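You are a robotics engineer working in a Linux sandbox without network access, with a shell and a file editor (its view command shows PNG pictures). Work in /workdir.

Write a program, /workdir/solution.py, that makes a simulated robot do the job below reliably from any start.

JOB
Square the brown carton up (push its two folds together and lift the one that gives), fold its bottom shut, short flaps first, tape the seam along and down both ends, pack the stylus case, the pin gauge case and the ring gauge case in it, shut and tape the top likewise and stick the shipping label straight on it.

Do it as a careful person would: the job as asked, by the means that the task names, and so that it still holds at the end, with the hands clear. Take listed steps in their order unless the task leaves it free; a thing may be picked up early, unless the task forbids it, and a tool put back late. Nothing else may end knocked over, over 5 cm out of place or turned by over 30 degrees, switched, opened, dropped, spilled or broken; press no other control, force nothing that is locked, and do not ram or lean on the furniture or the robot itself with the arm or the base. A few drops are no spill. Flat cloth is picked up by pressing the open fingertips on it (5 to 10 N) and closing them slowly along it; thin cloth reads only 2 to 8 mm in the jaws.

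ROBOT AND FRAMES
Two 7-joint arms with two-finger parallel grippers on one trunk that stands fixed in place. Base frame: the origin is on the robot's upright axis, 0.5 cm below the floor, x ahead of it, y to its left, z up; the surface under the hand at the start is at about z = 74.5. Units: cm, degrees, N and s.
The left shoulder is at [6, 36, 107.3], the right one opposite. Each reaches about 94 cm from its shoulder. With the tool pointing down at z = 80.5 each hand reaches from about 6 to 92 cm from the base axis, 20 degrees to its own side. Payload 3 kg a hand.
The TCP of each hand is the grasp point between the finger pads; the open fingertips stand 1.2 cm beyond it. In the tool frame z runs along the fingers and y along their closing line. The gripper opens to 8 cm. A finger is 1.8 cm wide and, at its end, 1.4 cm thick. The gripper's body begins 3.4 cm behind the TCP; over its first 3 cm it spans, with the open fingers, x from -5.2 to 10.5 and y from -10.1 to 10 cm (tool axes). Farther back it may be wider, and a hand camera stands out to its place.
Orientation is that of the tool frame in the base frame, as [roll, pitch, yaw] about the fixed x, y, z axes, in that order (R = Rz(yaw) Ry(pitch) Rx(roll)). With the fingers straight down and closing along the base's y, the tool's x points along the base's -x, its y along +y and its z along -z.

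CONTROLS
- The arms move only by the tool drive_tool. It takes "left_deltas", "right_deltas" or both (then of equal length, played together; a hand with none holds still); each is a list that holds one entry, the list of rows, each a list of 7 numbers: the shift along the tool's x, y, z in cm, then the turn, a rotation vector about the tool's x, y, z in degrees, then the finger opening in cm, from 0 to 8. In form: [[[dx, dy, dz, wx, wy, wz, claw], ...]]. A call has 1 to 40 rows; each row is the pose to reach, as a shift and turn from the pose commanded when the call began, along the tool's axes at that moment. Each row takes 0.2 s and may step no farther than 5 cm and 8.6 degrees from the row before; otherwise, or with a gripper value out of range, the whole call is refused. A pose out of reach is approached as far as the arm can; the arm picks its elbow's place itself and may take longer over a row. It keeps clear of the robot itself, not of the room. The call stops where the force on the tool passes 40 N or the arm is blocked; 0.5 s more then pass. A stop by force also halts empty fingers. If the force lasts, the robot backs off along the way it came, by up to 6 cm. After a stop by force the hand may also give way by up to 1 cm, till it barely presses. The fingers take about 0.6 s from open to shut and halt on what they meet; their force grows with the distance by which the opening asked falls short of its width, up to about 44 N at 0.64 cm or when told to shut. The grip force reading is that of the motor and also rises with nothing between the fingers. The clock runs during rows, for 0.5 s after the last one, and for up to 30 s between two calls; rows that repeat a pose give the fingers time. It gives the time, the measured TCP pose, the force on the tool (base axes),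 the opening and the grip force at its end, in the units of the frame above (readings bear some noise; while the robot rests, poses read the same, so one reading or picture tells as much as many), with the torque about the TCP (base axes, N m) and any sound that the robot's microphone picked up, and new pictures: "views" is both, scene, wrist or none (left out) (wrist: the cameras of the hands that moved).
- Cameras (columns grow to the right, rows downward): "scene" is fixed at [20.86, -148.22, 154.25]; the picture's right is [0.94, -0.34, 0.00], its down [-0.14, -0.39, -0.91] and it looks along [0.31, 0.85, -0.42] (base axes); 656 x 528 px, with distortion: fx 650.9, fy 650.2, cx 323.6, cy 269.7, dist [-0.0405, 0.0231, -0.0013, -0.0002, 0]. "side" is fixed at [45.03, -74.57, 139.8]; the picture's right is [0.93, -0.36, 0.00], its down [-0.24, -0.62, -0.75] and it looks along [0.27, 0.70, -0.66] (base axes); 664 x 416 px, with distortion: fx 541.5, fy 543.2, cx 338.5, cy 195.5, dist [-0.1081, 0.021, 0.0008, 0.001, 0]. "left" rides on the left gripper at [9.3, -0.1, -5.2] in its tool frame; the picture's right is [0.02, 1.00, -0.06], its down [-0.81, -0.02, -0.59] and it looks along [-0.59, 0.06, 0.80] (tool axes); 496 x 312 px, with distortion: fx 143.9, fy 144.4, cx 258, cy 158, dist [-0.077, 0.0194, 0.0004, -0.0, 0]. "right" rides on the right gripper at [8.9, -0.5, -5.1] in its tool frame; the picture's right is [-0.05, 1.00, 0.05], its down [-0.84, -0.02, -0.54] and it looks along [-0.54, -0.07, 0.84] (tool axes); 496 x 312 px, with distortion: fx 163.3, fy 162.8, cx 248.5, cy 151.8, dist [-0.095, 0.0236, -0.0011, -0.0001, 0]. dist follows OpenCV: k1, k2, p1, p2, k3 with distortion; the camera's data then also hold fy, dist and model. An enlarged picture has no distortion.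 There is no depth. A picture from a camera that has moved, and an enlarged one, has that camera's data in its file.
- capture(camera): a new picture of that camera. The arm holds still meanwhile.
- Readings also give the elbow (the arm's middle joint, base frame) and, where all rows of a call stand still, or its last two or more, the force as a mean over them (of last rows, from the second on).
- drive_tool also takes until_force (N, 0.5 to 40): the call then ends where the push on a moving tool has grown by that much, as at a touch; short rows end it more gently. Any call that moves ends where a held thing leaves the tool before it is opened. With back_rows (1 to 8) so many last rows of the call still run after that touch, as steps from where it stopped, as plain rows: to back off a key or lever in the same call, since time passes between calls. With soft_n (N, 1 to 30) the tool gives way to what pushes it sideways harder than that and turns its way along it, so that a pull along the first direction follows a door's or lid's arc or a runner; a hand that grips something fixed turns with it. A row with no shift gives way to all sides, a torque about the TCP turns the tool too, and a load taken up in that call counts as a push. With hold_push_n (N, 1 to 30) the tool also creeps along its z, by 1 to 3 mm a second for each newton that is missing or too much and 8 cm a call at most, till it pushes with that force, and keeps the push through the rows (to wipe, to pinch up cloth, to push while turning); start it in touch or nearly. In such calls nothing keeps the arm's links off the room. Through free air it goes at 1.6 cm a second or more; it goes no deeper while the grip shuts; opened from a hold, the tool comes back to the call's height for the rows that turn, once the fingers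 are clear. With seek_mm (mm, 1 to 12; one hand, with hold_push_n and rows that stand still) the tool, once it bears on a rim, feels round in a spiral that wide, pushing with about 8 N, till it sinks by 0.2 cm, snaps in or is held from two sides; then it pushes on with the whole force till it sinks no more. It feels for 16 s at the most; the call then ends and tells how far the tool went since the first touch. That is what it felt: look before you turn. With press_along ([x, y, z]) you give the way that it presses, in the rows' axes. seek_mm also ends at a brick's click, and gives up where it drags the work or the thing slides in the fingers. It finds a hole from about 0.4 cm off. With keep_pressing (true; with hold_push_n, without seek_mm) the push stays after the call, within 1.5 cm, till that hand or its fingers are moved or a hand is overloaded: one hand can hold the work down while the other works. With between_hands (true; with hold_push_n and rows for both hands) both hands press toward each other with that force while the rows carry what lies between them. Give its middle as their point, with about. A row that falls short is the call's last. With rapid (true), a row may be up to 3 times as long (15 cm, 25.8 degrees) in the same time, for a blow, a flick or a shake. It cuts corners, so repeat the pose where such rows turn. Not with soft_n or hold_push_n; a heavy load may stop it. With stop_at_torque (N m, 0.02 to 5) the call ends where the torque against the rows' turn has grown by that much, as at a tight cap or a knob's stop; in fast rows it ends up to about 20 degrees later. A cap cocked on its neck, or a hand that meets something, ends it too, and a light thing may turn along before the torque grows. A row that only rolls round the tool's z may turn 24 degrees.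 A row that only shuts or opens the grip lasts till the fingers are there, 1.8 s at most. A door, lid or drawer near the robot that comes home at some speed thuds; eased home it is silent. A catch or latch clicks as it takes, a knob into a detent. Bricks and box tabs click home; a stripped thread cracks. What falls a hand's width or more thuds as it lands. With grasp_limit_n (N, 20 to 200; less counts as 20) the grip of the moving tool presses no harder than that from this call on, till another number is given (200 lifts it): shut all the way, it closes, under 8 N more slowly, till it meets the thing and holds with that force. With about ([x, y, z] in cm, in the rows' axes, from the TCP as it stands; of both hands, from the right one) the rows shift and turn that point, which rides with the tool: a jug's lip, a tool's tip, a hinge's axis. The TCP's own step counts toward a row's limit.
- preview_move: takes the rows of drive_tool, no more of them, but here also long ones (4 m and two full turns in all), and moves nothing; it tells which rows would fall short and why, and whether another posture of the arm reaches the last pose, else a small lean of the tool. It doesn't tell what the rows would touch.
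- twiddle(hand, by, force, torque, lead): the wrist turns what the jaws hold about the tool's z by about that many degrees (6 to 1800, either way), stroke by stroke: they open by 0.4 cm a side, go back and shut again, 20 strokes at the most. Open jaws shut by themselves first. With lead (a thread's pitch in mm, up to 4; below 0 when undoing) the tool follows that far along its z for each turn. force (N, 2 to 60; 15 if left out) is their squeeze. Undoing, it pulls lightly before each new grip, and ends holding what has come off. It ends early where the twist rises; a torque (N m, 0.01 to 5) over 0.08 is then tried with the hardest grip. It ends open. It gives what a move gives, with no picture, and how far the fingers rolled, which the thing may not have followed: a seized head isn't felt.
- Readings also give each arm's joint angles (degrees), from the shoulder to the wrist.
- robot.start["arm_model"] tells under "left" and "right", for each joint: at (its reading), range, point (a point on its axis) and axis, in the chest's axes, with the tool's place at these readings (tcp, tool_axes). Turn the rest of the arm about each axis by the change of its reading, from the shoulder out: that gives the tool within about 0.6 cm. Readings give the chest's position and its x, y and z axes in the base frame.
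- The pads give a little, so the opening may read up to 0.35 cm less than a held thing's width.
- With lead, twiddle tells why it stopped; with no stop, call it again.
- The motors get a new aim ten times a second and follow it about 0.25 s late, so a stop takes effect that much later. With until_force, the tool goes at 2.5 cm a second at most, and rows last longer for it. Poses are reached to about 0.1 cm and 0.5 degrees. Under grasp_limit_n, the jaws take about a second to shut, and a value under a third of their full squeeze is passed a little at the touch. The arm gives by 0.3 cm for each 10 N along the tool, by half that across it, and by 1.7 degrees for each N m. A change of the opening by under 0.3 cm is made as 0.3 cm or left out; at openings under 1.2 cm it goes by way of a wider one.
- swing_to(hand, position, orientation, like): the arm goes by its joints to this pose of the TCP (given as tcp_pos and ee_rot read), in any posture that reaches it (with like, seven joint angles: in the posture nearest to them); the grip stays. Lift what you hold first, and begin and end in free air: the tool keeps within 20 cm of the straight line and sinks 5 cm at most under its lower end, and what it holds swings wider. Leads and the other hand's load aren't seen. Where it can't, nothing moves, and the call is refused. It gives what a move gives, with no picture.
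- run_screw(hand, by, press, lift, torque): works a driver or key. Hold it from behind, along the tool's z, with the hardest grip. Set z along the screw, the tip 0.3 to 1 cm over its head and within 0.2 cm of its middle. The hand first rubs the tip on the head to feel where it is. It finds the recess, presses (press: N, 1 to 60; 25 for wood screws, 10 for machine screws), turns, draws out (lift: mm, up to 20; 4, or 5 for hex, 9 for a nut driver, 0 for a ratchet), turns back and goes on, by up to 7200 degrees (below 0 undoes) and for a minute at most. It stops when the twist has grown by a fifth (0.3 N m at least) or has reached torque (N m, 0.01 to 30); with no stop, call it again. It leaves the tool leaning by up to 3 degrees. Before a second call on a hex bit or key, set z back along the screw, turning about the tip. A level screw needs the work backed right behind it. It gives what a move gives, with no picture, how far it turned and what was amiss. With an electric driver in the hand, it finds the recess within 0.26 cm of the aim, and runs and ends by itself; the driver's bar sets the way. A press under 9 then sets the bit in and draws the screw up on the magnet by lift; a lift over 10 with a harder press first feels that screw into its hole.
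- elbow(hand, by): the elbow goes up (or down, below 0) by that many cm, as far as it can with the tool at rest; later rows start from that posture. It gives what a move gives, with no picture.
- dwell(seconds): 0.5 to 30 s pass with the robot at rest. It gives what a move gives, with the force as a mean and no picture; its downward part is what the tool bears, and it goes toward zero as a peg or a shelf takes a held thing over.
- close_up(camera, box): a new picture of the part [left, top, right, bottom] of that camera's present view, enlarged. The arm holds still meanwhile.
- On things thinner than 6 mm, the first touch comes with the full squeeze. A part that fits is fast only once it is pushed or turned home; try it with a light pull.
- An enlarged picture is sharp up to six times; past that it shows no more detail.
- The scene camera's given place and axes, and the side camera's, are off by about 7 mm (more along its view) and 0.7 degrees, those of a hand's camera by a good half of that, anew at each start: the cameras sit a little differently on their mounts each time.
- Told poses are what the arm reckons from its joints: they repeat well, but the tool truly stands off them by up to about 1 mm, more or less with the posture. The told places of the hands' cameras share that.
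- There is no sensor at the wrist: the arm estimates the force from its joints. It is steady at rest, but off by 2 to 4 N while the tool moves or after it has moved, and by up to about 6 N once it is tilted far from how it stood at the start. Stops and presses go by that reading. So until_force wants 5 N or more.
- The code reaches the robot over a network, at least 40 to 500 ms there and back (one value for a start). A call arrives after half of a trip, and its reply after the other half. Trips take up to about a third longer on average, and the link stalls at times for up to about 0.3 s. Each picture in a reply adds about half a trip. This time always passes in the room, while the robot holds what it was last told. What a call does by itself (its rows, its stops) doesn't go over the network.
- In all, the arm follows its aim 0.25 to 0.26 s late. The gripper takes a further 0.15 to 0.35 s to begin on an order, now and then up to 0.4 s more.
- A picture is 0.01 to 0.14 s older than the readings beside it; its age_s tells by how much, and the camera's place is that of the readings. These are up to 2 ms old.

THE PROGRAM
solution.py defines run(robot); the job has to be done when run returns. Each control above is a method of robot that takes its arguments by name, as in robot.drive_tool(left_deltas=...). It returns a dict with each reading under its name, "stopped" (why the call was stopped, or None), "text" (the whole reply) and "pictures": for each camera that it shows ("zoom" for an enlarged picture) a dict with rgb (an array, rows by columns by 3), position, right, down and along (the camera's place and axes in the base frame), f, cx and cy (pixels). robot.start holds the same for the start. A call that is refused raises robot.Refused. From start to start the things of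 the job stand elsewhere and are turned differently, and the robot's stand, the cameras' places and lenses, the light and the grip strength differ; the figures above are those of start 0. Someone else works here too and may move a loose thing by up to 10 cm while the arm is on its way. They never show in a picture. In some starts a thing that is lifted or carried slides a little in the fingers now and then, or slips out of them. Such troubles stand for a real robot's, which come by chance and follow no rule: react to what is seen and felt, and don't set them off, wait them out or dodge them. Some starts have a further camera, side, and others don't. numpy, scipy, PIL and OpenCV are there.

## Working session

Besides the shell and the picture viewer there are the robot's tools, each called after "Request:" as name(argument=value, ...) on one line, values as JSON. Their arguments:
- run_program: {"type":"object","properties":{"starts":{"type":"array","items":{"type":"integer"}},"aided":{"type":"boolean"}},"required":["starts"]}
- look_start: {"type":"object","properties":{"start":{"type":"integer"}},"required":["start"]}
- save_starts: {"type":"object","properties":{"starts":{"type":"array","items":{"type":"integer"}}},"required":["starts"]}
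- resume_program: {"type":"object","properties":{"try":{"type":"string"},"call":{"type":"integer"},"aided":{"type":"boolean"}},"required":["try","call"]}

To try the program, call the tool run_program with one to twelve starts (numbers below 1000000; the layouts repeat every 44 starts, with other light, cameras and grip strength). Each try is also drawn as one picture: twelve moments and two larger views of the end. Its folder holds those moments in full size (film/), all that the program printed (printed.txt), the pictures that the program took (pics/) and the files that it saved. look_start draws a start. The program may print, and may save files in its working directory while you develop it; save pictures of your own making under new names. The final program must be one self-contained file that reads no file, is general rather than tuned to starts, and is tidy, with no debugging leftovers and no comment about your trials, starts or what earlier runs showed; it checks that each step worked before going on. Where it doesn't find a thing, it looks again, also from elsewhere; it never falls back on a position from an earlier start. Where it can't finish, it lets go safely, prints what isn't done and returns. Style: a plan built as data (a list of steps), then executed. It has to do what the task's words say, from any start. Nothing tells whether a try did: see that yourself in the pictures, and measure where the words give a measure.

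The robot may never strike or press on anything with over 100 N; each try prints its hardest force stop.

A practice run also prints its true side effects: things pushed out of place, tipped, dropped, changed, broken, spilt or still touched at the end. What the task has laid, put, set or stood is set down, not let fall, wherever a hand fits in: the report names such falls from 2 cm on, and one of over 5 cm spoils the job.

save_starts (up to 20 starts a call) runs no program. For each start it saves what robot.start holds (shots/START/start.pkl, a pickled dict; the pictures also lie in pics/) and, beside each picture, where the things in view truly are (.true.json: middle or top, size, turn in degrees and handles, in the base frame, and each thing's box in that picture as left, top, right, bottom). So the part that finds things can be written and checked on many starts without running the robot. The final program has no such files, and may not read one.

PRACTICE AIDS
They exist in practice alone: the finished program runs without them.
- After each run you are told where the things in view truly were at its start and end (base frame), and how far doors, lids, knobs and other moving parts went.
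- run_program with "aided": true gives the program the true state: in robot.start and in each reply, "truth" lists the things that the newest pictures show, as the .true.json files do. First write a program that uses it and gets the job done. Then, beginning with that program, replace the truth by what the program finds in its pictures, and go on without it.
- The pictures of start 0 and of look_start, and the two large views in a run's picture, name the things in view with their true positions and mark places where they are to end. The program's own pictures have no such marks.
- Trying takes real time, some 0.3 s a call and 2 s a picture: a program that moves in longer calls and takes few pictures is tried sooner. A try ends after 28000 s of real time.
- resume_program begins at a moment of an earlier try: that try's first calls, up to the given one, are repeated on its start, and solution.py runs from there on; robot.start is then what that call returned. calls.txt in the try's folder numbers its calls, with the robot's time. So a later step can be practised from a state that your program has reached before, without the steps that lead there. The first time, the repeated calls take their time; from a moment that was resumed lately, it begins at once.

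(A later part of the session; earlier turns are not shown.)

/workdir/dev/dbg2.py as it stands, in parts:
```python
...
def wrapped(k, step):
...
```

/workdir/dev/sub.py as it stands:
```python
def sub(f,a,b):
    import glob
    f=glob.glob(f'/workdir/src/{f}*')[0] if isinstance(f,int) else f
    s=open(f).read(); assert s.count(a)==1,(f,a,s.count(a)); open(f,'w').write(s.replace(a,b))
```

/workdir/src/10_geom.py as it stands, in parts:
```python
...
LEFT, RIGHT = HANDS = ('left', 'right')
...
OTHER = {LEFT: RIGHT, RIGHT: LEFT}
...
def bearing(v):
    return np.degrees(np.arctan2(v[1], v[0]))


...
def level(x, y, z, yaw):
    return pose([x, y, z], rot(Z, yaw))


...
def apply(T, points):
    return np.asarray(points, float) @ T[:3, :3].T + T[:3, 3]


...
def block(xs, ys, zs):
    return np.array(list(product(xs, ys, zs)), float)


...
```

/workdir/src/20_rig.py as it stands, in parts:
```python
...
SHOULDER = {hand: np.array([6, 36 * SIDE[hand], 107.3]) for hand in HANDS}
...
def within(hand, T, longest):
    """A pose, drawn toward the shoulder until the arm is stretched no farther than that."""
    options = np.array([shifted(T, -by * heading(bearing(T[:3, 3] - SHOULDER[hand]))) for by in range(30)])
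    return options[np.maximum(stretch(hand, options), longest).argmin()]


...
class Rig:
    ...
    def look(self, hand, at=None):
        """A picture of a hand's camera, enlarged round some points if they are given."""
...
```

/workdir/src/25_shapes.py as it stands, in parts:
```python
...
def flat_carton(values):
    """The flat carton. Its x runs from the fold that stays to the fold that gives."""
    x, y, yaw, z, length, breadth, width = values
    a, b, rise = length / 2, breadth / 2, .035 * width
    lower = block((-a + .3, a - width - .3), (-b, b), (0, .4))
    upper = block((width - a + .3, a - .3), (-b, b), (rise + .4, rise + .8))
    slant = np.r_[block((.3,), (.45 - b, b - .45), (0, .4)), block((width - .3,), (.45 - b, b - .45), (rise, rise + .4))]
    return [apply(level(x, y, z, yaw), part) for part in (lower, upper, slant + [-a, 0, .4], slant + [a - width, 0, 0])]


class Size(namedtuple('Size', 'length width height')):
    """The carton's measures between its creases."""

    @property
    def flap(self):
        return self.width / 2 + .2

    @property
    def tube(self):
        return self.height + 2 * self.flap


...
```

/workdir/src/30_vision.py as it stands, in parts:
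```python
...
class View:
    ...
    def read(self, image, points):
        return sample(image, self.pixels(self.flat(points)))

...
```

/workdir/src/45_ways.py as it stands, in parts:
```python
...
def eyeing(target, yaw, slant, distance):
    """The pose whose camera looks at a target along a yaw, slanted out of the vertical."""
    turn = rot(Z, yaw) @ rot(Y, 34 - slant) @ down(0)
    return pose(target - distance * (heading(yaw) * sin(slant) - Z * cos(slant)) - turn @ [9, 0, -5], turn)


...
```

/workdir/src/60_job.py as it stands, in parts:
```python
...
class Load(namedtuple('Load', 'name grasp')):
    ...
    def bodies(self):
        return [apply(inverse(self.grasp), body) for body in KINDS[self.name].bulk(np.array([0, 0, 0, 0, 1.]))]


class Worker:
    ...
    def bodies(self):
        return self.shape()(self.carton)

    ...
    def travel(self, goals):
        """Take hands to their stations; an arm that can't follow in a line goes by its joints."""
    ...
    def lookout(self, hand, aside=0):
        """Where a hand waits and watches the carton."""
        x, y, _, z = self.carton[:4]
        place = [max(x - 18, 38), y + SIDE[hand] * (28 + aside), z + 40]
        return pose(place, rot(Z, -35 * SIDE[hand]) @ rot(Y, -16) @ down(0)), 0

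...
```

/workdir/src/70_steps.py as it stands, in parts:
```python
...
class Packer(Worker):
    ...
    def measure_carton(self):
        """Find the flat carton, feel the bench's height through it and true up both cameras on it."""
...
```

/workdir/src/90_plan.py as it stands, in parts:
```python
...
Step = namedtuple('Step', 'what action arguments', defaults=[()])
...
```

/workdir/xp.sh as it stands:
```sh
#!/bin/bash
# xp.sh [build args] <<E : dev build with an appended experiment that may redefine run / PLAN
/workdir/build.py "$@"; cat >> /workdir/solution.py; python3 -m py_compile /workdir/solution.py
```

```bash
cd /workdir && cat src/60_job.py
```

```text
# ---------------------------------------------------------------- looking, travelling and carrying

def twist(hand, T):
    """By how many degrees a pose turns the wrist farther than is easy."""
    arm = bearing(T[:3, 3] - SHOULDER[hand])
    return max(abs(wrap(SIDE[hand] * (bearing(np.cross(T[:3, 1], Z)) - arm) + 30)) - 110, 0)


def underway(A, B, share):
    """A pose between two others that never turns the hand through facing backward."""
    a, b = (cv2.Rodrigues(T[:3, :3] @ down(0).T)[0] for T in (A, B))
    return pose(A[:3, 3] + share * (B[:3, 3] - A[:3, 3]), cv2.Rodrigues(a + share * (b - a))[0] @ down(0))


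class Load(namedtuple('Load', 'name grasp')):
    """A thing in a hand, with the hand's pose in the thing's frame."""

    def bodies(self):
        return [apply(inverse(self.grasp), body) for body in KINDS[self.name].bulk(np.array([0, 0, 0, 0, 1.]))]


class Worker:
    """Knows the bench and the carton, and moves the hands and the things about between them."""

    def __init__(self, robot):
        self.rig = Rig(robot)
        self.bench = self.size = self.carton = None
        self.state, self.rim = 'flat', 0
        self.held, self.homes = {}, {}

    def shape(self):
        return flat_carton if self.state == 'flat' else open_carton(self.size, self.rim, self.state == 'lying')

    def bodies(self):
        return self.shape()(self.carton)

    def frame(self, yaw=None):
        """The carton's frame; of its two likes the one that points nearest to a yaw."""
        if yaw is not None:
            self.carton[2] = yaw + wrap(self.carton[2] - yaw, 180)
        return frame_of(self.carton)

    def way_to(self, hand, station):
        """A way for a hand and its load over the top of everything on the bench."""
        ceiling = max(np.concatenate(self.bodies())[:, 2].max(), self.carton[3] + 8) + 3
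        start, (goal, opening) = self.rig.aim[hand], station
        points = np.concatenate([hand_points(8)] + (self.held[hand].bodies() if hand in self.held else []))

        def raised(T, longest):
            return within(hand, shifted(T, max(ceiling - apply(T, points)[:, 2].min(), 0) * Z), longest)
        A, B = raised(start, 69), raised(goal, 69)
        return [A] + [(raised(underway(A, B, k / 4), 66), opening) for k in (1, 2, 3)] + [B, goal]

    def travel(self, goals):
        """Take hands to their stations; an arm that can't follow in a line goes by its joints."""
        hands = [hand for hand in goals if max(apart(self.rig.aim[hand], goals[hand][0])) > .5]
        pace = (14, 30) if self.held else (20, 42)
        try:
            if hands:
                self.rig.move({hand: self.way_to(hand, goals[hand]) for hand in hands}, *pace)
        except OutOfReach:
            for hand in sorted(hands, key=lambda hand: -goals[hand][0][2, 3]):
                way = self.way_to(hand, goals[hand])
                if len(hands) > 1:
                    self.travel({hand: goals[hand]})
                else:
                    self.rig.swing(hand, within(hand, shifted(way[-2], 4 * Z), 66))
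                    self.rig.move({hand: [(way[-2], goals[hand][1]), way[-1]]}, *pace)

    def lookout(self, hand, aside=0):
        """Where a hand waits and watches the carton."""
        x, y, _, z = self.carton[:4]
        place = [max(x - 18, 38), y + SIDE[hand] * (28 + aside), z + 40]
        return pose(place, rot(Z, -35 * SIDE[hand]) @ rot(Y, -16) @ down(0)), 0

    def reach(self, hand, goal, opening, route=()):
        """Take one hand to a pose, while the other keeps out of its way and clear of a route of the carton."""
        other = OTHER[hand]
        across = [goal[1, 3]] + [frame[1, 3] + 6 * SIDE[other] for frame in route]
        aside = max(0, *(SIDE[other] * (y - self.carton[1]) + 4 for y in across))
        self.travel({hand: (goal, opening), other: self.lookout(other, aside)})

    def rest(self):
        self.travel({hand: self.lookout(hand) for hand in HANDS})
        for hand in HANDS:
            if np.abs(self.rig.reading[hand + '_joint angles'])[[0, 2, 4]].max() > 75:
                self.rig.swing(hand, self.rig.aim[hand])

    def watch(self, slack=(0, 0, 0)):
        """Step back and see how the carton and the things stand now. Slack is for its corners and flaps."""
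        for attempt in range(2):
            self.rest()
            if attempt:
                self.rig.move({hand: shifted(self.rig.aim[hand], [-3, 4 * SIDE[hand], 7]) for hand in HANDS})
            views = [self.rig.look(hand) for hand in HANDS]
            _, values = search(self.shape(), self.carton, 'card', views, 12 + 8 * attempt, range(-36, 37, 6), cell=1)
            support, values = fit(self.shape(), values, (3, 3, 15, 0, *slack), 'card', views, (3, 2, 1.4, 1, .6, .4))
            self.report('carton', support, values, self.shape(), views)
            if support > .5:
                self.carton = values
                return self.review(views)
        raise Failed('the carton does not stand as it should')

    def report(self, *_):
        pass

    def without(self, views, name):
        """The views with the carton and all things but one left out."""
        others = self.bodies() + self.bench.bulk(set(self.bench.things) - {name, FEEDER})
        return [view.without(others) for view in views]

    def review(self, views):
        """Follow the loose things that are no longer where they were."""
        for name in set(self.bench.things) - {FEEDER}:
            kind, values = KINDS[name], self.bench.things[name]
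            clear = [view for view in self.without(views, name) if view.read(view.clear, skin(kind.shape(values))).mean() > .9]
            if clear:
                here, there = (find_near(kind, values, clear, radius) for radius in (1, 13))
                if there[0] > max(here[0] + .15, .45):
                    self.bench.things[name] = there[1]
                    self.report(name + ' moved', *there, kind.shape, clear)
        return views

    def sight(self, hand, name):
        """Look at a thing from a hand near it, and tell how far it is from where it was."""
        kind, known = KINDS[name], self.bench.things[name]
        views = self.without([self.rig.look(hand)], name)
        score, values = max(find_near(kind, known, views, 2), find_near(kind, known, views, 13),
                            key=lambda match: match[0] - .01 * np.linalg.norm((match[1] - known)[:2]))
        self.report(name, score, values, kind.shape, views)
        if score < .42:
            self.seek(name)
            return np.inf
        views = [self.rig.look(hand, np.concatenate(kind.shape(values)))]
        support, values = fit(kind.shape, values, [1, 1, 10, 0, .05], kind.colour, views, (.8, .5, .3))
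        self.report(name, support, values, kind.shape, views)
        values[2] = known[2] + wrap(values[2] - known[2], kind.symmetry)
        self.bench.things[name] = values
        return np.linalg.norm((values - known)[:3] / [1, 1, 6])

    def seek(self, name):
        """Search the whole bench for a thing."""
        views = self.without(self.overview(), name)
        self.bench.things[name] = self.identify(name, views, self.bench.z)

    def overview(self):
        """Pictures of the whole bench from both hands, the near part first."""
        views = []
        for pitch in (-8, 18):
            stations = {hand: (pose([38, 24 * SIDE[hand] - 4, 119], rot(Z, yaw) @ rot(Y, -pitch) @ down(0)), 0)
                        for hand, yaw in ((LEFT, -20), (RIGHT, 0))}
            self.rig.move(stations) if views or self.carton is None else self.travel(stations)
            views += [self.rig.look(hand) for hand in HANDS]
        return views

    def identify(self, name, views, z):
        """Pick a thing out of an overview; enlarged pictures decide between close matches."""
        kind = KINDS[name]
        matches = find_anywhere(kind, views, z)
        rivals = [m for k, m in enumerate(matches) if m[0] > matches[0][0] - .15
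                  and all(np.linalg.norm((m[1] - better[1])[:2]) > 4 for better in matches[:k])]
        for k, (score, values) in enumerate(rivals if len(rivals) > 1 else []):
            close = [self.rig.look(hand, np.concatenate(kind.shape(values))) for hand in HANDS]
            support, values = fit(kind.shape, values, [1, 1, 10, 0, .05], kind.colour, close, (1, .6, .4))
            self.report(name + ' rival', support, values, kind.shape, close)
            rivals[k] = score + support, values
        score, values = max(rivals, key=lambda match: match[0])
        self.report(name, score, values, kind.shape, [])
        if score < .3:
            raise Failed(f'the {name} is not to be seen')
        return values

    # ------------------------------------------------------------ loose things

    def hindrance(self, hand, tools, opening, name):
        """What speaks against each of some poses of a hand at a thing."""
        tools = np.array(tools)
        bodies = self.bench.leaflet + self.bodies() + self.bench.bulk(set(self.bench.things) - {name})
        wrists = tools[:, None, :3, 3] - 20.7 * tools[:, None, :3, 2]
        forearms = wrists + np.linspace(.1, .4, 8)[:, None] * (SHOULDER[hand] + 11 * Z - wrists) - 9 * Z
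        points = np.concatenate([spread(tools, hand_points(opening)), forearms], 1)
        return (30 * self.bench.crowding(bodies, points, (0, 1, 2)) ** 3 + 30 * (points[..., 2].min(1) < self.bench.z + .2)
                + strain(hand, tools[:, None], 27, 67) ** 3 / 2 + np.array([twist(hand, T) for T in tools]) / 4)

    def grasps(self, name):
        """Ways to take a thing as (cost, hand, grasp in the thing's frame, opening), the best first."""
        values = self.bench.things[name]
        if name == GUN:
            return [(6 * strain(RIGHT, frame_of(values)[None] @ gun_grasp(), 0, 66), RIGHT, gun_grasp(), 6)]
        length, width, height = np.multiply(CASES[name], values[4])
        forms = list(product(range(0, 360, KINDS[name].symmetry), range(-45, 21, 5), (0, -12, 12), (-.22, 0, .22)))
        grasps = [level(0, 0, height - .45 + abs(roll) / 30, yaw) @ pose(share * length * X, rot(X, roll) @ rot(Y, -pitch) @ down(0))
                  for yaw, pitch, roll, share in forms]
        awkward = np.array([abs(pitch) / 20 + abs(roll) / 4 + 3 * (share + .22) for _, pitch, roll, share in forms])
        found = []
        for hand, opening in product(HANDS, (min(width + 3, 8), width + 1.4)):
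            costs = self.hindrance(hand, frame_of(values) @ grasps, opening, name) + awkward + (opening < width + 2)
            found += [(cost + (hand == RIGHT), hand, grasp, opening) for cost, grasp in zip(costs, grasps)]
        return sorted(found, key=lambda way: way[0])

    def take(self, name):
        """Pick a thing up. Gives the hand."""
        rig = self.rig
        for _ in range(8):
            cost, hand, grasp, opening = self.grasps(name)[0]
            if cost > 11:
                self.draw_near(name)
                continue
            goal = frame_of(self.bench.things[name]) @ grasp
            self.reach(hand, within(hand, shifted(goal @ pose(-4 * Z), (11 if name == GUN else 5) * Z), 69), 8)
            if self.sight(hand, name) > 1.5:
                continue
            goal = frame_of(self.bench.things[name]) @ grasp
            rig.move({hand: [(goal @ pose(-4 * Z), opening)] * 3})
            if not rig.move({hand: goal}, 6, until_force=12):
                if abs(rig.grip(hand, 0) / WIDTHS[name] - 1) < .22:
                    self.held[hand] = Load(name, grasp)
                    self.homes.setdefault(name, self.bench.things.pop(name))
                    rig.move({hand: shifted(goal @ pose(-2 * Z), 4 * Z)}, 8)
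                    return hand
                rig.grip(hand, opening)
            rig.move({hand: goal @ pose(-5 * Z)})
        raise Failed(f'the {name} could not be picked up')

    def set_down(self, hand, values):
        """Put what a hand holds on the bench."""
        rig, (name, grasp) = self.rig, self.held[hand]
        goal = frame_of(values) @ grasp
        self.reach(hand, shifted(goal, 3 * Z), 0)
        rig.move({hand: shifted(goal, -.15 * Z)}, 2.5, until_force=8)
        rig.grip(hand, min(WIDTHS[name] + 3, 8))
        del self.held[hand]
        self.bench.things[name] = values.copy()
        rig.move({hand: rig.aim[hand] @ pose(-6 * Z)})

    def far_holds(self, name):
        """Ways to drag a thing as (cost, hand, pose in the thing's frame): the gun by its handle's end, a case by its lid."""
        values = self.bench.things[name]
        frame = frame_of(values)
        if name == GUN:
            forms = list(product(range(0, 36, 5), range(-24, 25, 6)))
            holds = [pose([-4.3, 0, 3.6], rot(X, roll) @ rot(Y, -pitch) @ down(0)) for pitch, roll in forms]
            costs = self.hindrance(RIGHT, frame @ holds, 6, name) + np.abs(forms) @ [.03, .15]
            yield costs.min(), RIGHT, holds[costs.argmin()]
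            return
        length, width, height = np.multiply(CASES[name], values[4])
        for hand, share in product(HANDS, (0, -.4, .4)):
            point = apply(frame, [share * (length - width), 0, height])
            yaw = bearing(point - SHOULDER[hand])
            forms = list(product((0, -30, 30), range(0, 41, 5)))
            tools = [touching(rot(Z, yaw + turn) @ rot(Y, -pitch) @ down(0), point, -Z) for turn, pitch in forms]
            costs = self.hindrance(hand, tools, 0, name) + np.abs(forms).sum(1) / 30 + 3 * abs(share)
            yield costs.min(), hand, inverse(frame) @ tools[costs.argmin()]

    def draw_near(self, name):
        """Drag a thing that no hand can pick up toward the robot."""
        rig = self.rig
        _, hand, hold = min(self.far_holds(name), key=lambda way: way[0])
        self.reach(hand, within(hand, shifted(frame_of(self.bench.things[name]) @ hold @ pose(-5 * Z), 6 * Z), 69), 8)
        if self.sight(hand, name) > 1.5:
            return
        values = self.bench.things[name]
        goal = frame_of(values) @ hold
        pulls = [-(14 if name == GUN else 9) * heading(bearing(goal[:3, 3] - SHOULDER[hand]) + turn)
                 for turn in (0, -20, 20, -40, 40, -60, 60)]
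        points = np.r_[lowest(skin(KINDS[name].bulk(values))), sweep([(goal, 0)])]
        others = self.bench.leaflet + self.bodies() + self.bench.bulk(set(self.bench.things) - {name})
        pull = min(pulls, key=lambda by: self.bench.crowding(others, np.linspace(points, points + by, 6)).sum())
        if name == GUN:
            rig.move({hand: [(goal @ pose(-4 * Z), 6), goal]}, 6)
            rig.grip(hand, 0)
        else:
            rig.move({hand: [(shifted(goal, 2 * Z), 0)] * 3})
            rig.shift(hand, -3 * Z, 1.5, until_force=6)
            rig.shift(hand, -.2 * Z)
        rig.shift(hand, pull, 5)
        rig.grip(hand, 6 * (name == GUN))
        rig.shift(hand, 4 * Z)
        values[:2] += pull[:2]

    def set_aside(self, name, swept):
        """Put a case down where the work doesn't sweep."""
        start = self.bench.things[name]
        hand = self.take(name)
        places, room = self.bench.free_places(swept, self.bodies() + self.bench.bulk(self.bench.cases()))
        costs = np.linalg.norm(places - [52, 26 * SIDE[hand], self.bench.z], axis=1) / 8 - room
        options = [(costs[k], np.r_[places[k, :2], start[2] + turn, start[3:]])
                   for k in np.argsort(costs)[:60] for turn in range(-90, 91, 30)] + [(20, start)]
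        tools = [frame_of(values) @ self.held[hand].grasp for _, values in options]
        costs = (self.hindrance(hand, tools, 8, name) + [cost for cost, _ in options]
                 + [abs(bearing(np.cross(T[:3, 1], Z))) / 60 for T in tools])
        self.set_down(hand, options[costs.argmin()][1])

    # ------------------------------------------------------------ the carton's place

    def settle(self, needs, slack=(0, 0, 0)):
        """Bring the carton to a spot with room for the next stage, setting aside cases that are in the way."""
        flat = self.state == 'flat'
        for _ in range(8):
            start = self.carton[:3].copy()
            goal, swept = self.bench.spot(needs, start, 360 if flat else 180)
            there = np.allclose(goal, start)
            self.report('spot', self.bench.cost, goal, None, [])
            if not there:
                footing = lowest(apply(inverse(self.frame()), skin(self.bodies()))) * [1, 1, 0]
                route, crossed = self.bench.route(start, goal, footing)
                swept = np.r_[swept, crossed]
            cases = self.bench.in_the_way(swept)
            if cases:
                self.set_aside(min(cases, key=lambda name: self.grasps(name)[0][0]), swept)
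            elif there:
                return
            else:
                (self.drag if flat else self.lead)(route)
                self.carton[:3] = goal
            self.watch(slack)
        raise Failed('no room could be made for the carton')

    def best_hold(self, holds, route):
        """The hand and the hold on the carton that follow a route most easily."""
        def cost(choice):
            hand, hold = choice
            tools = np.array([self.frame()] + route) @ hold
            return (self.hindrance(hand, tools, 8, None).max() + strain(hand, tools, 27, 55) / 10
                    + max(abs(bearing(np.cross(T[:3, 1], Z))) for T in tools) / 90)
        return min(product(HANDS, holds), key=cost)

    def drag(self, route):
        """Slide the flat carton along, with the open fingertips pressed on its middle.

        It only follows a turn while it slides, so it is turned in small circles."""
        rig, top = self.rig, .8 + .035 * self.size.width + FINGERTIP
        hand, hold = self.best_hold([pose(top * Z, down(yaw)) for yaw in range(0, 360, 20)], route)
        self.reach(hand, shifted(self.frame() @ hold, 1.5 * Z), 8, route)
        rig.move({hand: shifted(self.frame() @ hold, -.45 * Z)}, 2)
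        frames = [blend(A, B, share) for A, B in zip([self.frame()] + route, route)
                  for share in np.linspace(0, 1, int(apart(A, B)[1] / 2.5) + 2)[1:]]
        frames = [shifted(frame, heading(22 * apart(self.frame(), frame)[1]) - X) for frame in frames] + route[-1:]
        rig.move({hand: [shifted(frame @ hold, -.45 * Z) for frame in frames]}, 7, 25)
        rig.shift(hand, 4 * Z)

    def lead(self, route):
        """Slide the standing carton along by one of its long flaps."""
        rig, size = self.rig, self.size
        aside = (size.width / 2 + .2) * sin(self.carton[4]) - (size.flap - 1.2) * sin(self.carton[6])
        holds = [pose([0, side * aside, self.rim + size.flap - 1.2], down(yaw)) for side in (1, -1) for yaw in (0, 180)]
        hand, hold = self.best_hold(holds, route)
        self.reach(hand, shifted(self.frame() @ hold, 4 * Z), 4, route)
        rig.move({hand: self.frame() @ hold}, 6)
        if not .15 < rig.grip(hand, 0) < .9:
            raise Failed('the flap is not between the fingers')
        rig.move({hand: [shifted(frame @ hold, .5 * Z) for frame in [self.frame()] + route] + [route[-1] @ hold]}, 7, 25)
        rig.grip(hand, 4)
        rig.shift(hand, 5 * Z)
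```

```bash
cd /workdir && python3 - <<'E'
exec(open('dev/sub.py').read())
s=open('src/25_shapes.py').read()
a=s.index('    a, b, rise = length / 2'); b=s.index('class Size')
s=s[:a]+'''    a, b, wall, rise = length / 2, breadth / 2, (breadth - width) / 2, .035 * width

    def slab(start, end, half, low, high, thickness=.4):
        return np.r_[block((start,), (-half, half), (low, low + thickness)), block((end,), (-half, half), (high, high + thickness))]
    parts = (slab(-a, a, wall, 0, rise, .8),
             slab(.35 - a, a - width - .35, b, 0, 0), slab(a - width + .35, a - .35, b - .45, 0, rise),
             slab(.35 - a, width - a - .35, b - .45, .4, rise + .4), slab(width - a + .35, a - .35, b, rise + .4, rise + .4))
    return [apply(level(x, y, z, yaw), part) for part in parts]


'''+s[b:]
open('src/25_shapes.py','w').write(s)
E
cat build.py | head -40
./xp.sh last=0 keep <<'E'
def fn(p):
    rig=p.rig; p.measure_carton()
    middle=p.carton[[0,1,3]]; out=[]
    for hand, turn, d, sl in ((RIGHT, 45,31,34),(RIGHT, -45,31,34),(RIGHT, 0,21,25),(LEFT, 30,31,34), (LEFT, -30,31,34),(LEFT,0,21,25)):
        goal = within(hand, eyeing(middle, bearing(middle - SHOULDER[hand]) + turn, sl, d), 64)
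        p.travel({hand: (goal, 8), OTHER[hand]: p.lookout(OTHER[hand], 8)})
        rig.look(hand); rig.look(hand, middle+(np.concatenate(p.bodies())-middle)*.75)
PLAN=[wrapped(0, Step('x', fn))]
E
```

```text
#!/usr/bin/env python3
"""build.py final | [from=RUN:STEP] [last=N] [go] [keep]"""
import sys, glob, base64, pickle, py_compile
src = ''.join(open(f).read() for f in sorted(glob.glob('/workdir/src/*.py')))
opt = dict((a.split('=') + [1])[:2] for a in sys.argv[1:])
if 'final' in opt:
    src = src.replace("    def report(self, *_):\n        pass\n\n", "")
    src = ''.join(l for l in src.splitlines(True) if 'self.report(' not in l and '# dev' not in l)
else:
    state, first = '', 0
    if 'from' in opt:
        r, first = opt['from'].split(':'); d = min(glob.glob(f'/workdir/runs/{r}*'), key=len); raw = open(f'{d}/state_{first}.pkl', 'rb').read()
        state = base64.b64encode(raw).decode(); print('resume', d, 'call', pickle.loads(raw)[-1])
    src += f"\nSTATE={state!r}\nFIRST={first};LAST={opt.get('last', 99)};STOP={'go' not in opt};KEEP={'keep' in opt}\n" + open('/workdir/dev/dbg.py').read() + open('/workdir/dev/dbg2.py').read()
open('/workdir/solution.py', 'w').write(src); py_compile.compile('/workdir/solution.py', doraise=True)
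```

Request:
run_program(starts=[1,2,12,23,30,35], aided=true)

```text
start 1: the program ran to its end; ended at 56 s after 36 calls; force stops 0; side effects: none; picture: runs/106_start1/film.png
truly, at the start (base frame, cm): stylus case middle [55.9, 24.4, 75.4], turned 127.0 degrees; brown carton inside top [61.3, 3.8, 80.9], turned -160.0 degrees; pin gauge case middle [79.9, 12.8, 75.6], turned 36.0 degrees; ring gauge case middle [67.4, 29.4, 75.7], turned -129.0 degrees; shipping label middle [76.0, 38.6, 81.5], turned -48.0 degrees; brown carton left top flap middle [68.2, -5.7, 74.8], turned to 0.0 degrees (shut 90.0, open 0.0); brown carton front top flap middle [65.3, -7.2, 74.2], turned to 0.0 degrees (shut 90.0, open 0.0); brown carton back top flap middle [53.1, -11.7, 75.0], turned to 0.0 degrees (shut 90.0, open 0.0); label feeder middle [77.9, 40.3, 77.8], turned -48.0 degrees; brown carton left wall middle [65.6, 1.3, 74.8], turned to 2.0 degrees (shut 90.0, open 0.0); brown carton right top flap middle [50.0, -12.4, 74.4], turned to -0.0 degrees (shut 90.0, open 0.0); brown carton back wall middle [50.4, -4.3, 75.0], turned to 178.0 degrees (shut 90.0, open 0.0); red tape gun middle [75.2, -26.1, 76.9], turned 39.0 degrees; brown carton right wall middle [47.4, -5.4, 74.4], turned to 2.0 degrees (shut 90.0, open 0.0); yellow lead plug middle [48.3, 62.8, 74.7], turned 134.0 degrees; brown carton left bottom flap middle [63.0, 8.3, 74.8], turned to 0.0 degrees (shut 90.0, open 0.0)
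truly, at the end (base frame, cm): stylus case middle [55.9, 24.4, 75.4], turned 127.0 degrees; brown carton inside top [61.3, 3.9, 80.9], turned -160.0 degrees; pin gauge case middle [79.9, 12.8, 75.6], turned 36.0 degrees; ring gauge case middle [67.4, 29.4, 75.7], turned -129.0 degrees; shipping label middle [76.0, 38.6, 81.5], turned -48.0 degrees; brown carton back wall middle [50.4, -4.3, 75.0], turned to 178.0 degrees (shut 90.0, open 0.0); brown carton back bottom flap middle [47.7, 3.0, 75.0], turned to 0.0 degrees (shut 90.0, open 0.0); brown carton right wall middle [47.4, -5.4, 74.4], turned to 2.0 degrees (shut 90.0, open 0.0); brown carton back top flap middle [53.1, -11.7, 75.0], turned to 0.0 degrees (shut 90.0, open 0.0); brown carton left wall middle [65.6, 1.3, 74.8], turned to 2.0 degrees (shut 90.0, open 0.0); brown carton front bottom flap middle [59.9, 7.5, 74.2], turned to 0.0 degrees (shut 90.0, open 0.0); brown carton right bottom flap middle [44.9, 1.6, 74.4], turned to -0.0 degrees (shut 90.0, open 0.0); brown carton front top flap middle [65.4, -7.1, 74.2], turned to 0.0 degrees (shut 90.0, open 0.0); brown carton left bottom flap middle [63.1, 8.3, 74.8], turned to 0.0 degrees (shut 90.0, open 0.0); brown carton right top flap middle [50.0, -12.4, 74.4], turned to -0.0 degrees (shut 90.0, open 0.0); brown carton left top flap middle [68.2, -5.7, 74.8], turned to 0.0 degrees (shut 90.0, open 0.0)
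truly, parts that move: brown carton left top flap turns from 90 (shut) to 0 (open) degrees: 0 at the start, 0 to 0 on the way, 0 at the end; brown carton front top flap turns from 90 (shut) to 0 (open) degrees: 0 at the start, 0 to 0 on the way, 0 at the end; brown carton back top flap turns from 90 (shut) to 0 (open) degrees: 0 at the start, 0 to 0 on the way, 0 at the end; brown carton left wall turns from 90 (shut) to 0 (open) degrees: 2 at the start, 2 to 2 on the way, 2 at the end; brown carton right top flap turns from 90 (shut) to 0 (open) degrees: -0 at the start, -0 to -0 on the way, -0 at the end; brown carton back wall turns from 90 (shut) to 0 (open) degrees: 178 at the start, 178 to 178 on the way, 178 at the end; brown carton right wall turns from 90 (shut) to 0 (open) degrees: 2 at the start, 2 to 2 on the way, 2 at the end; brown carton left bottom flap turns from 90 (shut) to 0 (open) degrees: 0 at the start, 0 to 0 on the way, 0 at the end

start 2: the program ran to its end; ended at 56 s after 36 calls; force stops 0; side effects: none; picture: runs/106_start2/film.png
truly, at the start (base frame, cm): brown carton middle [64.6, -13.0, 75.0], turned -87.0 degrees; stylus case middle [64.8, 15.0, 76.2], turned -15.0 degrees; brown carton inside top [60.2, -13.2, 82.4], turned -87.0 degrees; pin gauge case middle [62.2, 3.1, 76.4], turned -134.0 degrees; ring gauge case middle [76.2, 5.6, 76.5], turned -95.0 degrees; shipping label middle [86.7, 12.5, 82.4], turned -100.0 degrees; brown carton back bottom flap middle [56.6, -27.9, 75.9], turned to 0.0 degrees (shut 90.0, open 0.0); brown carton right bottom flap middle [57.2, -30.5, 75.3], turned to -0.0 degrees (shut 90.0, open 0.0); brown carton back wall middle [65.3, -27.4, 75.9], turned to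 178.0 degrees (shut 90.0, open 0.0); brown carton right wall middle [65.5, -30.1, 75.3], turned to 2.0 degrees (shut 90.0, open 0.0); brown carton front bottom flap middle [55.9, -13.5, 75.0], turned to 0.0 degrees (shut 90.0, open 0.0); brown carton left bottom flap middle [56.1, -10.8, 75.7], turned to 0.0 degrees (shut 90.0, open 0.0); brown carton back top flap middle [74.0, -27.0, 75.9], turned to 0.0 degrees (shut 90.0, open 0.0); brown carton right top flap middle [73.8, -29.6, 75.3], turned to -0.0 degrees (shut 90.0, open 0.0); brown carton left wall middle [64.5, -10.4, 75.7], turned to 2.0 degrees (shut 90.0, open 0.0); brown carton front top flap middle [73.3, -12.6, 75.0], turned to 0.0 degrees (shut 90.0, open 0.0)
truly, at the end (base frame, cm): brown carton middle [64.6, -13.0, 75.0], turned -87.0 degrees; stylus case middle [64.8, 15.0, 76.2], turned -15.0 degrees; brown carton inside top [60.2, -13.2, 82.4], turned -87.0 degrees; pin gauge case middle [62.2, 3.1, 76.4], turned -134.0 degrees; ring gauge case middle [76.2, 5.6, 76.5], turned -95.0 degrees; shipping label middle [86.7, 12.5, 82.4], turned -100.0 degrees; brown carton left bottom flap middle [56.2, -10.8, 75.7], turned to 0.0 degrees (shut 90.0, open 0.0); brown carton front bottom flap middle [55.9, -13.5, 75.0], turned to 0.0 degrees (shut 90.0, open 0.0); brown carton left wall middle [64.5, -10.4, 75.7], turned to 2.0 degrees (shut 90.0, open 0.0); brown carton back bottom flap middle [56.6, -27.9, 75.9], turned to 0.0 degrees (shut 90.0, open 0.0); brown carton left top flap middle [72.8, -9.9, 75.7], turned to 0.0 degrees (shut 90.0, open 0.0); brown carton front top flap middle [73.3, -12.6, 75.0], turned to 0.0 degrees (shut 90.0, open 0.0); brown carton back wall middle [65.4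, -27.4, 75.9], turned to 178.0 degrees (shut 90.0, open 0.0); brown carton right bottom flap middle [57.2, -30.5, 75.3], turned to -0.0 degrees (shut 90.0, open 0.0); brown carton right wall middle [65.5, -30.1, 75.3], turned to 2.0 degrees (shut 90.0, open 0.0); brown carton back top flap middle [74.1, -27.0, 75.9], turned to 0.0 degrees (shut 90.0, open 0.0)
truly, parts that move: brown carton back bottom flap turns from 90 (shut) to 0 (open) degrees: 0 at the start, 0 to 0 on the way, 0 at the end; brown carton right bottom flap turns from 90 (shut) to 0 (open) degrees: -0 at the start, -0 to -0 on the way, -0 at the end; brown carton back wall turns from 90 (shut) to 0 (open) degrees: 178 at the start, 178 to 178 on the way, 178 at the end; brown carton right wall turns from 90 (shut) to 0 (open) degrees: 2 at the start, 2 to 2 on the way, 2 at the end; brown carton front bottom flap turns from 90 (shut) to 0 (open) degrees: 0 at the start, 0 to 0 on the way, 0 at the end; brown carton left bottom flap turns from 90 (shut) to 0 (open) degrees: 0 at the start, 0 to 0 on the way, 0 at the end; brown carton back top flap turns from 90 (shut) to 0 (open) degrees: 0 at the start, 0 to 0 on the way, 0 at the end; brown carton right top flap turns from 90 (shut) to 0 (open) degrees: -0 at the start, -0 to -0 on the way, -0 at the end

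start 12: the program ran to its end; ended at 55 s after 36 calls; force stops 0; side effects: none; picture: runs/106_start12/film.png
truly, at the start (base frame, cm): stylus case middle [65.9, -2.5, 74.4], turned 18.0 degrees; brown carton inside top [62.0, -23.7, 80.4], turned 166.0 degrees; pin gauge case middle [69.3, 20.4, 74.6], turned 74.0 degrees; ring gauge case middle [47.6, -0.4, 74.7], turned -20.0 degrees; shipping label middle [83.6, 8.4, 80.5], turned -95.0 degrees; brown carton back top flap middle [45.3, -33.0, 74.1], turned to 0.0 degrees (shut 90.0, open 0.0); brown carton right top flap middle [42.2, -31.8, 73.4], turned to -0.0 degrees (shut 90.0, open 0.0); brown carton back wall middle [47.3, -24.7, 74.1], turned to 178.0 degrees (shut 90.0, open 0.0); brown carton right wall middle [44.1, -23.9, 73.4], turned to 2.0 degrees (shut 90.0, open 0.0); brown carton front top flap middle [59.0, -36.3, 73.2], turned to 0.0 degrees (shut 90.0, open 0.0); brown carton left top flap middle [62.3, -36.7, 73.8], turned to 0.0 degrees (shut 90.0, open 0.0); red tape gun middle [57.3, -54.5, 75.9], turned 30.0 degrees; brown carton back bottom flap middle [49.3, -16.4, 74.1], turned to 0.0 degrees (shut 90.0, open 0.0); brown carton left wall middle [64.2, -28.7, 73.8], turned to 2.0 degrees (shut 90.0, open 0.0); brown carton right bottom flap middle [46.0, -16.0, 73.4], turned to -0.0 degrees (shut 90.0, open 0.0); label feeder middle [86.2, 8.1, 76.8], turned -95.0 degrees
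truly, at the end (base frame, cm): stylus case middle [65.9, -2.5, 74.4], turned 18.0 degrees; brown carton inside top [62.0, -23.8, 80.4], turned 166.0 degrees; pin gauge case middle [69.3, 20.4, 74.6], turned 74.0 degrees; ring gauge case middle [47.6, -0.4, 74.7], turned -20.0 degrees; shipping label middle [83.6, 8.4, 80.5], turned -95.0 degrees; brown carton back bottom flap middle [49.4, -16.4, 74.1], turned to 0.0 degrees (shut 90.0, open 0.0); brown carton right bottom flap middle [46.0, -16.0, 73.4], turned to -0.0 degrees (shut 90.0, open 0.0); brown carton back wall middle [47.4, -24.7, 74.1], turned to 178.0 degrees (shut 90.0, open 0.0); brown carton right wall middle [44.1, -23.9, 73.4], turned to 2.0 degrees (shut 90.0, open 0.0); brown carton back top flap middle [45.4, -33.0, 74.1], turned to 0.0 degrees (shut 90.0, open 0.0); brown carton right top flap middle [42.2, -31.8, 73.4], turned to -0.0 degrees (shut 90.0, open 0.0); brown carton front bottom flap middle [63.0, -19.7, 73.2], turned to 0.0 degrees (shut 90.0, open 0.0); brown carton left bottom flap middle [66.2, -20.8, 73.8], turned to 0.0 degrees (shut 90.0, open 0.0); brown carton left wall middle [64.3, -28.8, 73.8], turned to 2.0 degrees (shut 90.0, open 0.0); brown carton front top flap middle [59.0, -36.3, 73.2], turned to 0.0 degrees (shut 90.0, open 0.0); brown carton left top flap middle [62.4, -36.7, 73.8], turned to 0.0 degrees (shut 90.0, open 0.0)
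truly, parts that move: brown carton back top flap turns from 90 (shut) to 0 (open) degrees: 0 at the start, 0 to 0 on the way, 0 at the end; brown carton right top flap turns from 90 (shut) to 0 (open) degrees: -0 at the start, -0 to -0 on the way, -0 at the end; brown carton back wall turns from 90 (shut) to 0 (open) degrees: 178 at the start, 178 to 178 on the way, 178 at the end; brown carton right wall turns from 90 (shut) to 0 (open) degrees: 2 at the start, 2 to 2 on the way, 2 at the end; brown carton front top flap turns from 90 (shut) to 0 (open) degrees: 0 at the start, 0 to 0 on the way, 0 at the end; brown carton left top flap turns from 90 (shut) to 0 (open) degrees: 0 at the start, 0 to 0 on the way, 0 at the end; brown carton back bottom flap turns from 90 (shut) to 0 (open) degrees: 0 at the start, 0 to 0 on the way, 0 at the end; brown carton left wall turns from 90 (shut) to 0 (open) degrees: 2 at the start, 2 to 2 on the way, 2 at the end

start 23: the program ran to its end; ended at 45 s after 36 calls; force stops 0; side effects: none; picture: runs/106_start23/film.png
truly, at the start (base frame, cm): stylus case middle [70.0, -4.7, 75.6], turned -153.0 degrees; brown carton inside top [59.4, -21.0, 81.3], turned -130.0 degrees; pin gauge case middle [55.8, 17.5, 75.8], turned 160.0 degrees; ring gauge case middle [59.0, 4.0, 75.9], turned -70.0 degrees; shipping label middle [82.3, 19.3, 81.8], turned -59.0 degrees; brown carton back bottom flap middle [47.8, -28.6, 75.3], turned to 0.0 degrees (shut 90.0, open 0.0); brown carton right bottom flap middle [45.8, -31.7, 74.7], turned to -0.0 degrees (shut 90.0, open 0.0); brown carton back wall middle [54.2, -33.9, 75.3], turned to 178.0 degrees (shut 90.0, open 0.0); brown carton right wall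 middle [51.8, -36.7, 74.7], turned to 2.0 degrees (shut 90.0, open 0.0); brown carton front bottom flap middle [56.3, -18.4, 74.5], turned to 0.0 degrees (shut 90.0, open 0.0); brown carton right top flap middle [57.9, -41.8, 74.7], turned to -0.0 degrees (shut 90.0, open 0.0); brown carton back top flap middle [60.5, -39.2, 75.3], turned to 0.0 degrees (shut 90.0, open 0.0); brown carton left bottom flap middle [59.0, -15.8, 75.1], turned to 0.0 degrees (shut 90.0, open 0.0); brown carton left wall middle [65.0, -20.9, 75.1], turned to 2.0 degrees (shut 90.0, open 0.0); brown carton front top flap middle [69.0, -29.0, 74.5], turned to 0.0 degrees (shut 90.0, open 0.0); brown carton left top flap middle [71.1, -25.9, 75.1], turned to 0.0 degrees (shut 90.0, open 0.0)
truly, at the end (base frame, cm): brown carton middle [62.7, -23.7, 74.5], turned -130.0 degrees; stylus case middle [70.0, -4.7, 75.6], turned -153.0 degrees; brown carton inside top [59.4, -21.0, 81.3], turned -130.0 degrees; pin gauge case middle [55.8, 17.5, 75.8], turned 160.0 degrees; ring gauge case middle [59.0, 4.0, 75.9], turned -70.0 degrees; shipping label middle [82.3, 19.3, 81.8], turned -59.0 degrees; brown carton front bottom flap middle [56.3, -18.4, 74.5], turned to 0.0 degrees (shut 90.0, open 0.0); brown carton left bottom flap middle [59.0, -15.8, 75.1], turned to 0.0 degrees (shut 90.0, open 0.0); brown carton back bottom flap middle [47.8, -28.6, 75.3], turned to 0.0 degrees (shut 90.0, open 0.0); brown carton right bottom flap middle [45.8, -31.7, 74.7], turned to -0.0 degrees (shut 90.0, open 0.0); brown carton left wall middle [65.0, -20.9, 75.1], turned to 2.0 degrees (shut 90.0, open 0.0); brown carton back wall middle [54.2, -33.9, 75.3], turned to 178.0 degrees (shut 90.0, open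 0.0); brown carton right wall middle [51.8, -36.7, 74.7], turned to 2.0 degrees (shut 90.0, open 0.0); brown carton front top flap middle [69.0, -29.0, 74.5], turned to 0.0 degrees (shut 90.0, open 0.0); brown carton left top flap middle [71.1, -25.9, 75.1], turned to 0.0 degrees (shut 90.0, open 0.0); brown carton back top flap middle [60.5, -39.2, 75.3], turned to 0.0 degrees (shut 90.0, open 0.0)
truly, parts that move: brown carton back bottom flap turns from 90 (shut) to 0 (open) degrees: 0 at the start, 0 to 0 on the way, 0 at the end; brown carton right bottom flap turns from 90 (shut) to 0 (open) degrees: -0 at the start, -0 to -0 on the way, -0 at the end; brown carton back wall turns from 90 (shut) to 0 (open) degrees: 178 at the start, 178 to 178 on the way, 178 at the end; brown carton right wall turns from 90 (shut) to 0 (open) degrees: 2 at the start, 2 to 2 on the way, 2 at the end; brown carton front bottom flap turns from 90 (shut) to 0 (open) degrees: 0 at the start, 0 to 0 on the way, 0 at the end; brown carton right top flap turns from 90 (shut) to 0 (open) degrees: -0 at the start, -0 to -0 on the way, -0 at the end; brown carton back top flap turns from 90 (shut) to 0 (open) degrees: 0 at the start, 0 to 0 on the way, 0 at the end; brown carton left bottom flap turns from 90 (shut) to 0 (open) degrees: 0 at the start, 0 to 0 on the way, 0 at the end

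start 30: the program ran to its end; ended at 50 s after 36 calls; force stops 0; side effects: none; picture: runs/106_start30/film.png
truly, at the start (base frame, cm): brown carton middle [74.3, -23.1, 73.9], turned -108.0 degrees; stylus case middle [53.8, -0.9, 75.1], turned -159.0 degrees; brown carton inside top [70.2, -21.8, 81.1], turned -108.0 degrees; pin gauge case middle [72.3, -1.8, 75.3], turned 102.0 degrees; ring gauge case middle [60.1, 21.2, 75.4], turned -81.0 degrees; shipping label middle [75.2, 14.2, 81.3], turned -93.0 degrees; label feeder middle [77.8, 14.1, 77.5], turned -93.0 degrees; brown carton back bottom flap middle [61.9, -33.9, 74.8], turned to 0.0 degrees (shut 90.0, open 0.0); brown carton right bottom flap middle [61.3, -37.2, 74.2], turned to -0.0 degrees (shut 90.0, open 0.0); yellow lead plug middle [63.7, 41.2, 74.4], turned 157.0 degrees; brown carton back wall middle [70.0, -36.4, 74.8], turned to 178.0 degrees (shut 90.0, open 0.0); brown carton right wall middle [69.0, -39.6, 74.2], turned to 2.0 degrees (shut 90.0, open 0.0); brown carton left bottom flap middle [67.6, -17.4, 74.5], turned to 0.0 degrees (shut 90.0, open 0.0); brown carton front bottom flap middle [66.2, -20.5, 73.9], turned to 0.0 degrees (shut 90.0, open 0.0); brown carton right top flap middle [76.7, -42.1, 74.2], turned to -0.0 degrees (shut 90.0, open 0.0); brown carton back top flap middle [78.1, -39.0, 74.8], turned to 0.0 degrees (shut 90.0, open 0.0)
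truly, at the end (base frame, cm): brown carton middle [74.3, -23.0, 73.9], turned -108.0 degrees; stylus case middle [53.8, -0.9, 75.1], turned -159.0 degrees; brown carton inside top [70.2, -21.7, 81.1], turned -108.0 degrees; pin gauge case middle [72.3, -1.8, 75.3], turned 102.0 degrees; ring gauge case middle [60.1, 21.2, 75.4], turned -81.0 degrees; shipping label middle [75.2, 14.2, 81.3], turned -93.0 degrees; brown carton left bottom flap middle [67.6, -17.4, 74.5], turned to 0.0 degrees (shut 90.0, open 0.0); brown carton front bottom flap middle [66.2, -20.5, 73.9], turned to 0.0 degrees (shut 90.0, open 0.0); brown carton left wall middle [75.3, -19.9, 74.5], turned to 2.0 degrees (shut 90.0, open 0.0); brown carton back bottom flap middle [62.0, -33.9, 74.8], turned to 0.0 degrees (shut 90.0, open 0.0); brown carton right bottom flap middle [61.4, -37.2, 74.2], turned to -0.0 degrees (shut 90.0, open 0.0); brown carton back wall middle [70.1, -36.4, 74.8], turned to 178.0 degrees (shut 90.0, open 0.0); brown carton left top flap middle [83.0, -22.3, 74.5], turned to 0.0 degrees (shut 90.0, open 0.0); brown carton right wall middle [69.1, -39.6, 74.2], turned to 2.0 degrees (shut 90.0, open 0.0); brown carton front top flap middle [82.4, -25.6, 73.9], turned to 0.0 degrees (shut 90.0, open 0.0); label feeder middle [77.8, 14.1, 77.5], turned -93.0 degrees
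truly, parts that move: brown carton back bottom flap turns from 90 (shut) to 0 (open) degrees: 0 at the start, 0 to 0 on the way, 0 at the end; brown carton right bottom flap turns from 90 (shut) to 0 (open) degrees: -0 at the start, -0 to -0 on the way, -0 at the end; brown carton back wall turns from 90 (shut) to 0 (open) degrees: 178 at the start, 178 to 178 on the way, 178 at the end; brown carton right wall turns from 90 (shut) to 0 (open) degrees: 2 at the start, 2 to 2 on the way, 2 at the end; brown carton left bottom flap turns from 90 (shut) to 0 (open) degrees: 0 at the start, 0 to 0 on the way, 0 at the end; brown carton front bottom flap turns from 90 (shut) to 0 (open) degrees: 0 at the start, 0 to 0 on the way, 0 at the end; brown carton right top flap turns from 90 (shut) to 0 (open) degrees: -0 at the start, -0 to -0 on the way, -0 at the end; brown carton back top flap turns from 90 (shut) to 0 (open) degrees: 0 at the start, 0 to 0 on the way, 0 at the end

start 35: the program ran to its end; ended at 66 s after 36 calls; force stops 0; side effects: none; picture: runs/106_start35/film.png
truly, at the start (base frame, cm): brown carton middle [64.1, -25.1, 74.8], turned -100.0 degrees; stylus case middle [46.3, -12.2, 76.0], turned -147.0 degrees; brown carton inside top [60.3, -24.4, 82.7], turned -100.0 degrees; pin gauge case middle [65.9, -8.7, 76.2], turned -29.0 degrees; ring gauge case middle [59.7, 6.9, 76.3], turned -78.0 degrees; shipping label middle [81.5, 3.2, 82.2], turned -108.0 degrees; brown carton back bottom flap middle [53.1, -38.8, 75.7], turned to 0.0 degrees (shut 90.0, open 0.0); brown carton right bottom flap middle [53.2, -40.4, 75.1], turned to -0.0 degrees (shut 90.0, open 0.0); brown carton front bottom flap middle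 [55.8, -23.6, 74.8], turned to 0.0 degrees (shut 90.0, open 0.0); brown carton back wall middle [61.3, -40.3, 75.7], turned to 178.0 degrees (shut 90.0, open 0.0); brown carton left bottom flap middle [56.5, -22.2, 75.5], turned to 0.0 degrees (shut 90.0, open 0.0); brown carton right wall middle [61.1, -41.8, 75.1], turned to 2.0 degrees (shut 90.0, open 0.0); brown carton left wall middle [64.3, -23.6, 75.5], turned to 2.0 degrees (shut 90.0, open 0.0); yellow lead plug middle [64.1, 29.0, 75.3], turned -154.0 degrees; brown carton back top flap middle [69.6, -41.8, 75.7], turned to 0.0 degrees (shut 90.0, open 0.0); brown carton right top flap middle [68.9, -43.2, 75.1], turned to -0.0 degrees (shut 90.0, open 0.0)
truly, at the end (base frame, cm): brown carton middle [64.1, -25.1, 74.8], turned -100.0 degrees; stylus case middle [46.3, -12.2, 76.0], turned -147.0 degrees; brown carton inside top [60.3, -24.4, 82.7], turned -100.0 degrees; pin gauge case middle [65.9, -8.7, 76.2], turned -29.0 degrees; ring gauge case middle [59.7, 6.9, 76.3], turned -78.0 degrees; shipping label middle [81.5, 3.2, 82.2], turned -108.0 degrees; brown carton left bottom flap middle [56.5, -22.2, 75.5], turned to 0.0 degrees (shut 90.0, open 0.0); brown carton front bottom flap middle [55.9, -23.6, 74.8], turned to 0.0 degrees (shut 90.0, open 0.0); brown carton left wall middle [64.4, -23.6, 75.5], turned to 2.0 degrees (shut 90.0, open 0.0); brown carton back bottom flap middle [53.1, -38.8, 75.7], turned to 0.1 degrees (shut 90.0, open 0.0); brown carton right bottom flap middle [53.3, -40.4, 75.1], turned to -0.0 degrees (shut 90.0, open 0.0); brown carton left top flap middle [72.3, -25.0, 75.5], turned to 0.0 degrees (shut 90.0, open 0.0); brown carton front top flap middle [72.4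, -26.6, 74.8], turned to 0.0 degrees (shut 90.0, open 0.0); brown carton back wall middle [61.4, -40.3, 75.7], turned to 178.0 degrees (shut 90.0, open 0.0); brown carton right wall middle [61.1, -41.8, 75.1], turned to 2.0 degrees (shut 90.0, open 0.0); brown carton back top flap middle [69.6, -41.8, 75.7], turned to 0.0 degrees (shut 90.0, open 0.0)
truly, parts that move: brown carton back bottom flap turns from 90 (shut) to 0 (open) degrees: 0 at the start, 0 to 0.1 on the way, 0.1 at the end; brown carton right bottom flap turns from 90 (shut) to 0 (open) degrees: -0 at the start, -0 to -0 on the way, -0 at the end; brown carton front bottom flap turns from 90 (shut) to 0 (open) degrees: 0 at the start, 0 to 0 on the way, 0 at the end; brown carton back wall turns from 90 (shut) to 0 (open) degrees: 178 at the start, 178 to 178 on the way, 178 at the end; brown carton left bottom flap turns from 90 (shut) to 0 (open) degrees: 0 at the start, 0 to 0 on the way, 0 at the end; brown carton right wall turns from 90 (shut) to 0 (open) degrees: 2 at the start, 2 to 2 on the way, 2 at the end; brown carton left wall turns from 90 (shut) to 0 (open) degrees: 2 at the start, 2 to 2 on the way, 2 at the end; brown carton back top flap turns from 90 (shut) to 0 (open) degrees: 0 at the start, 0 to 0 on the way, 0 at the end
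```

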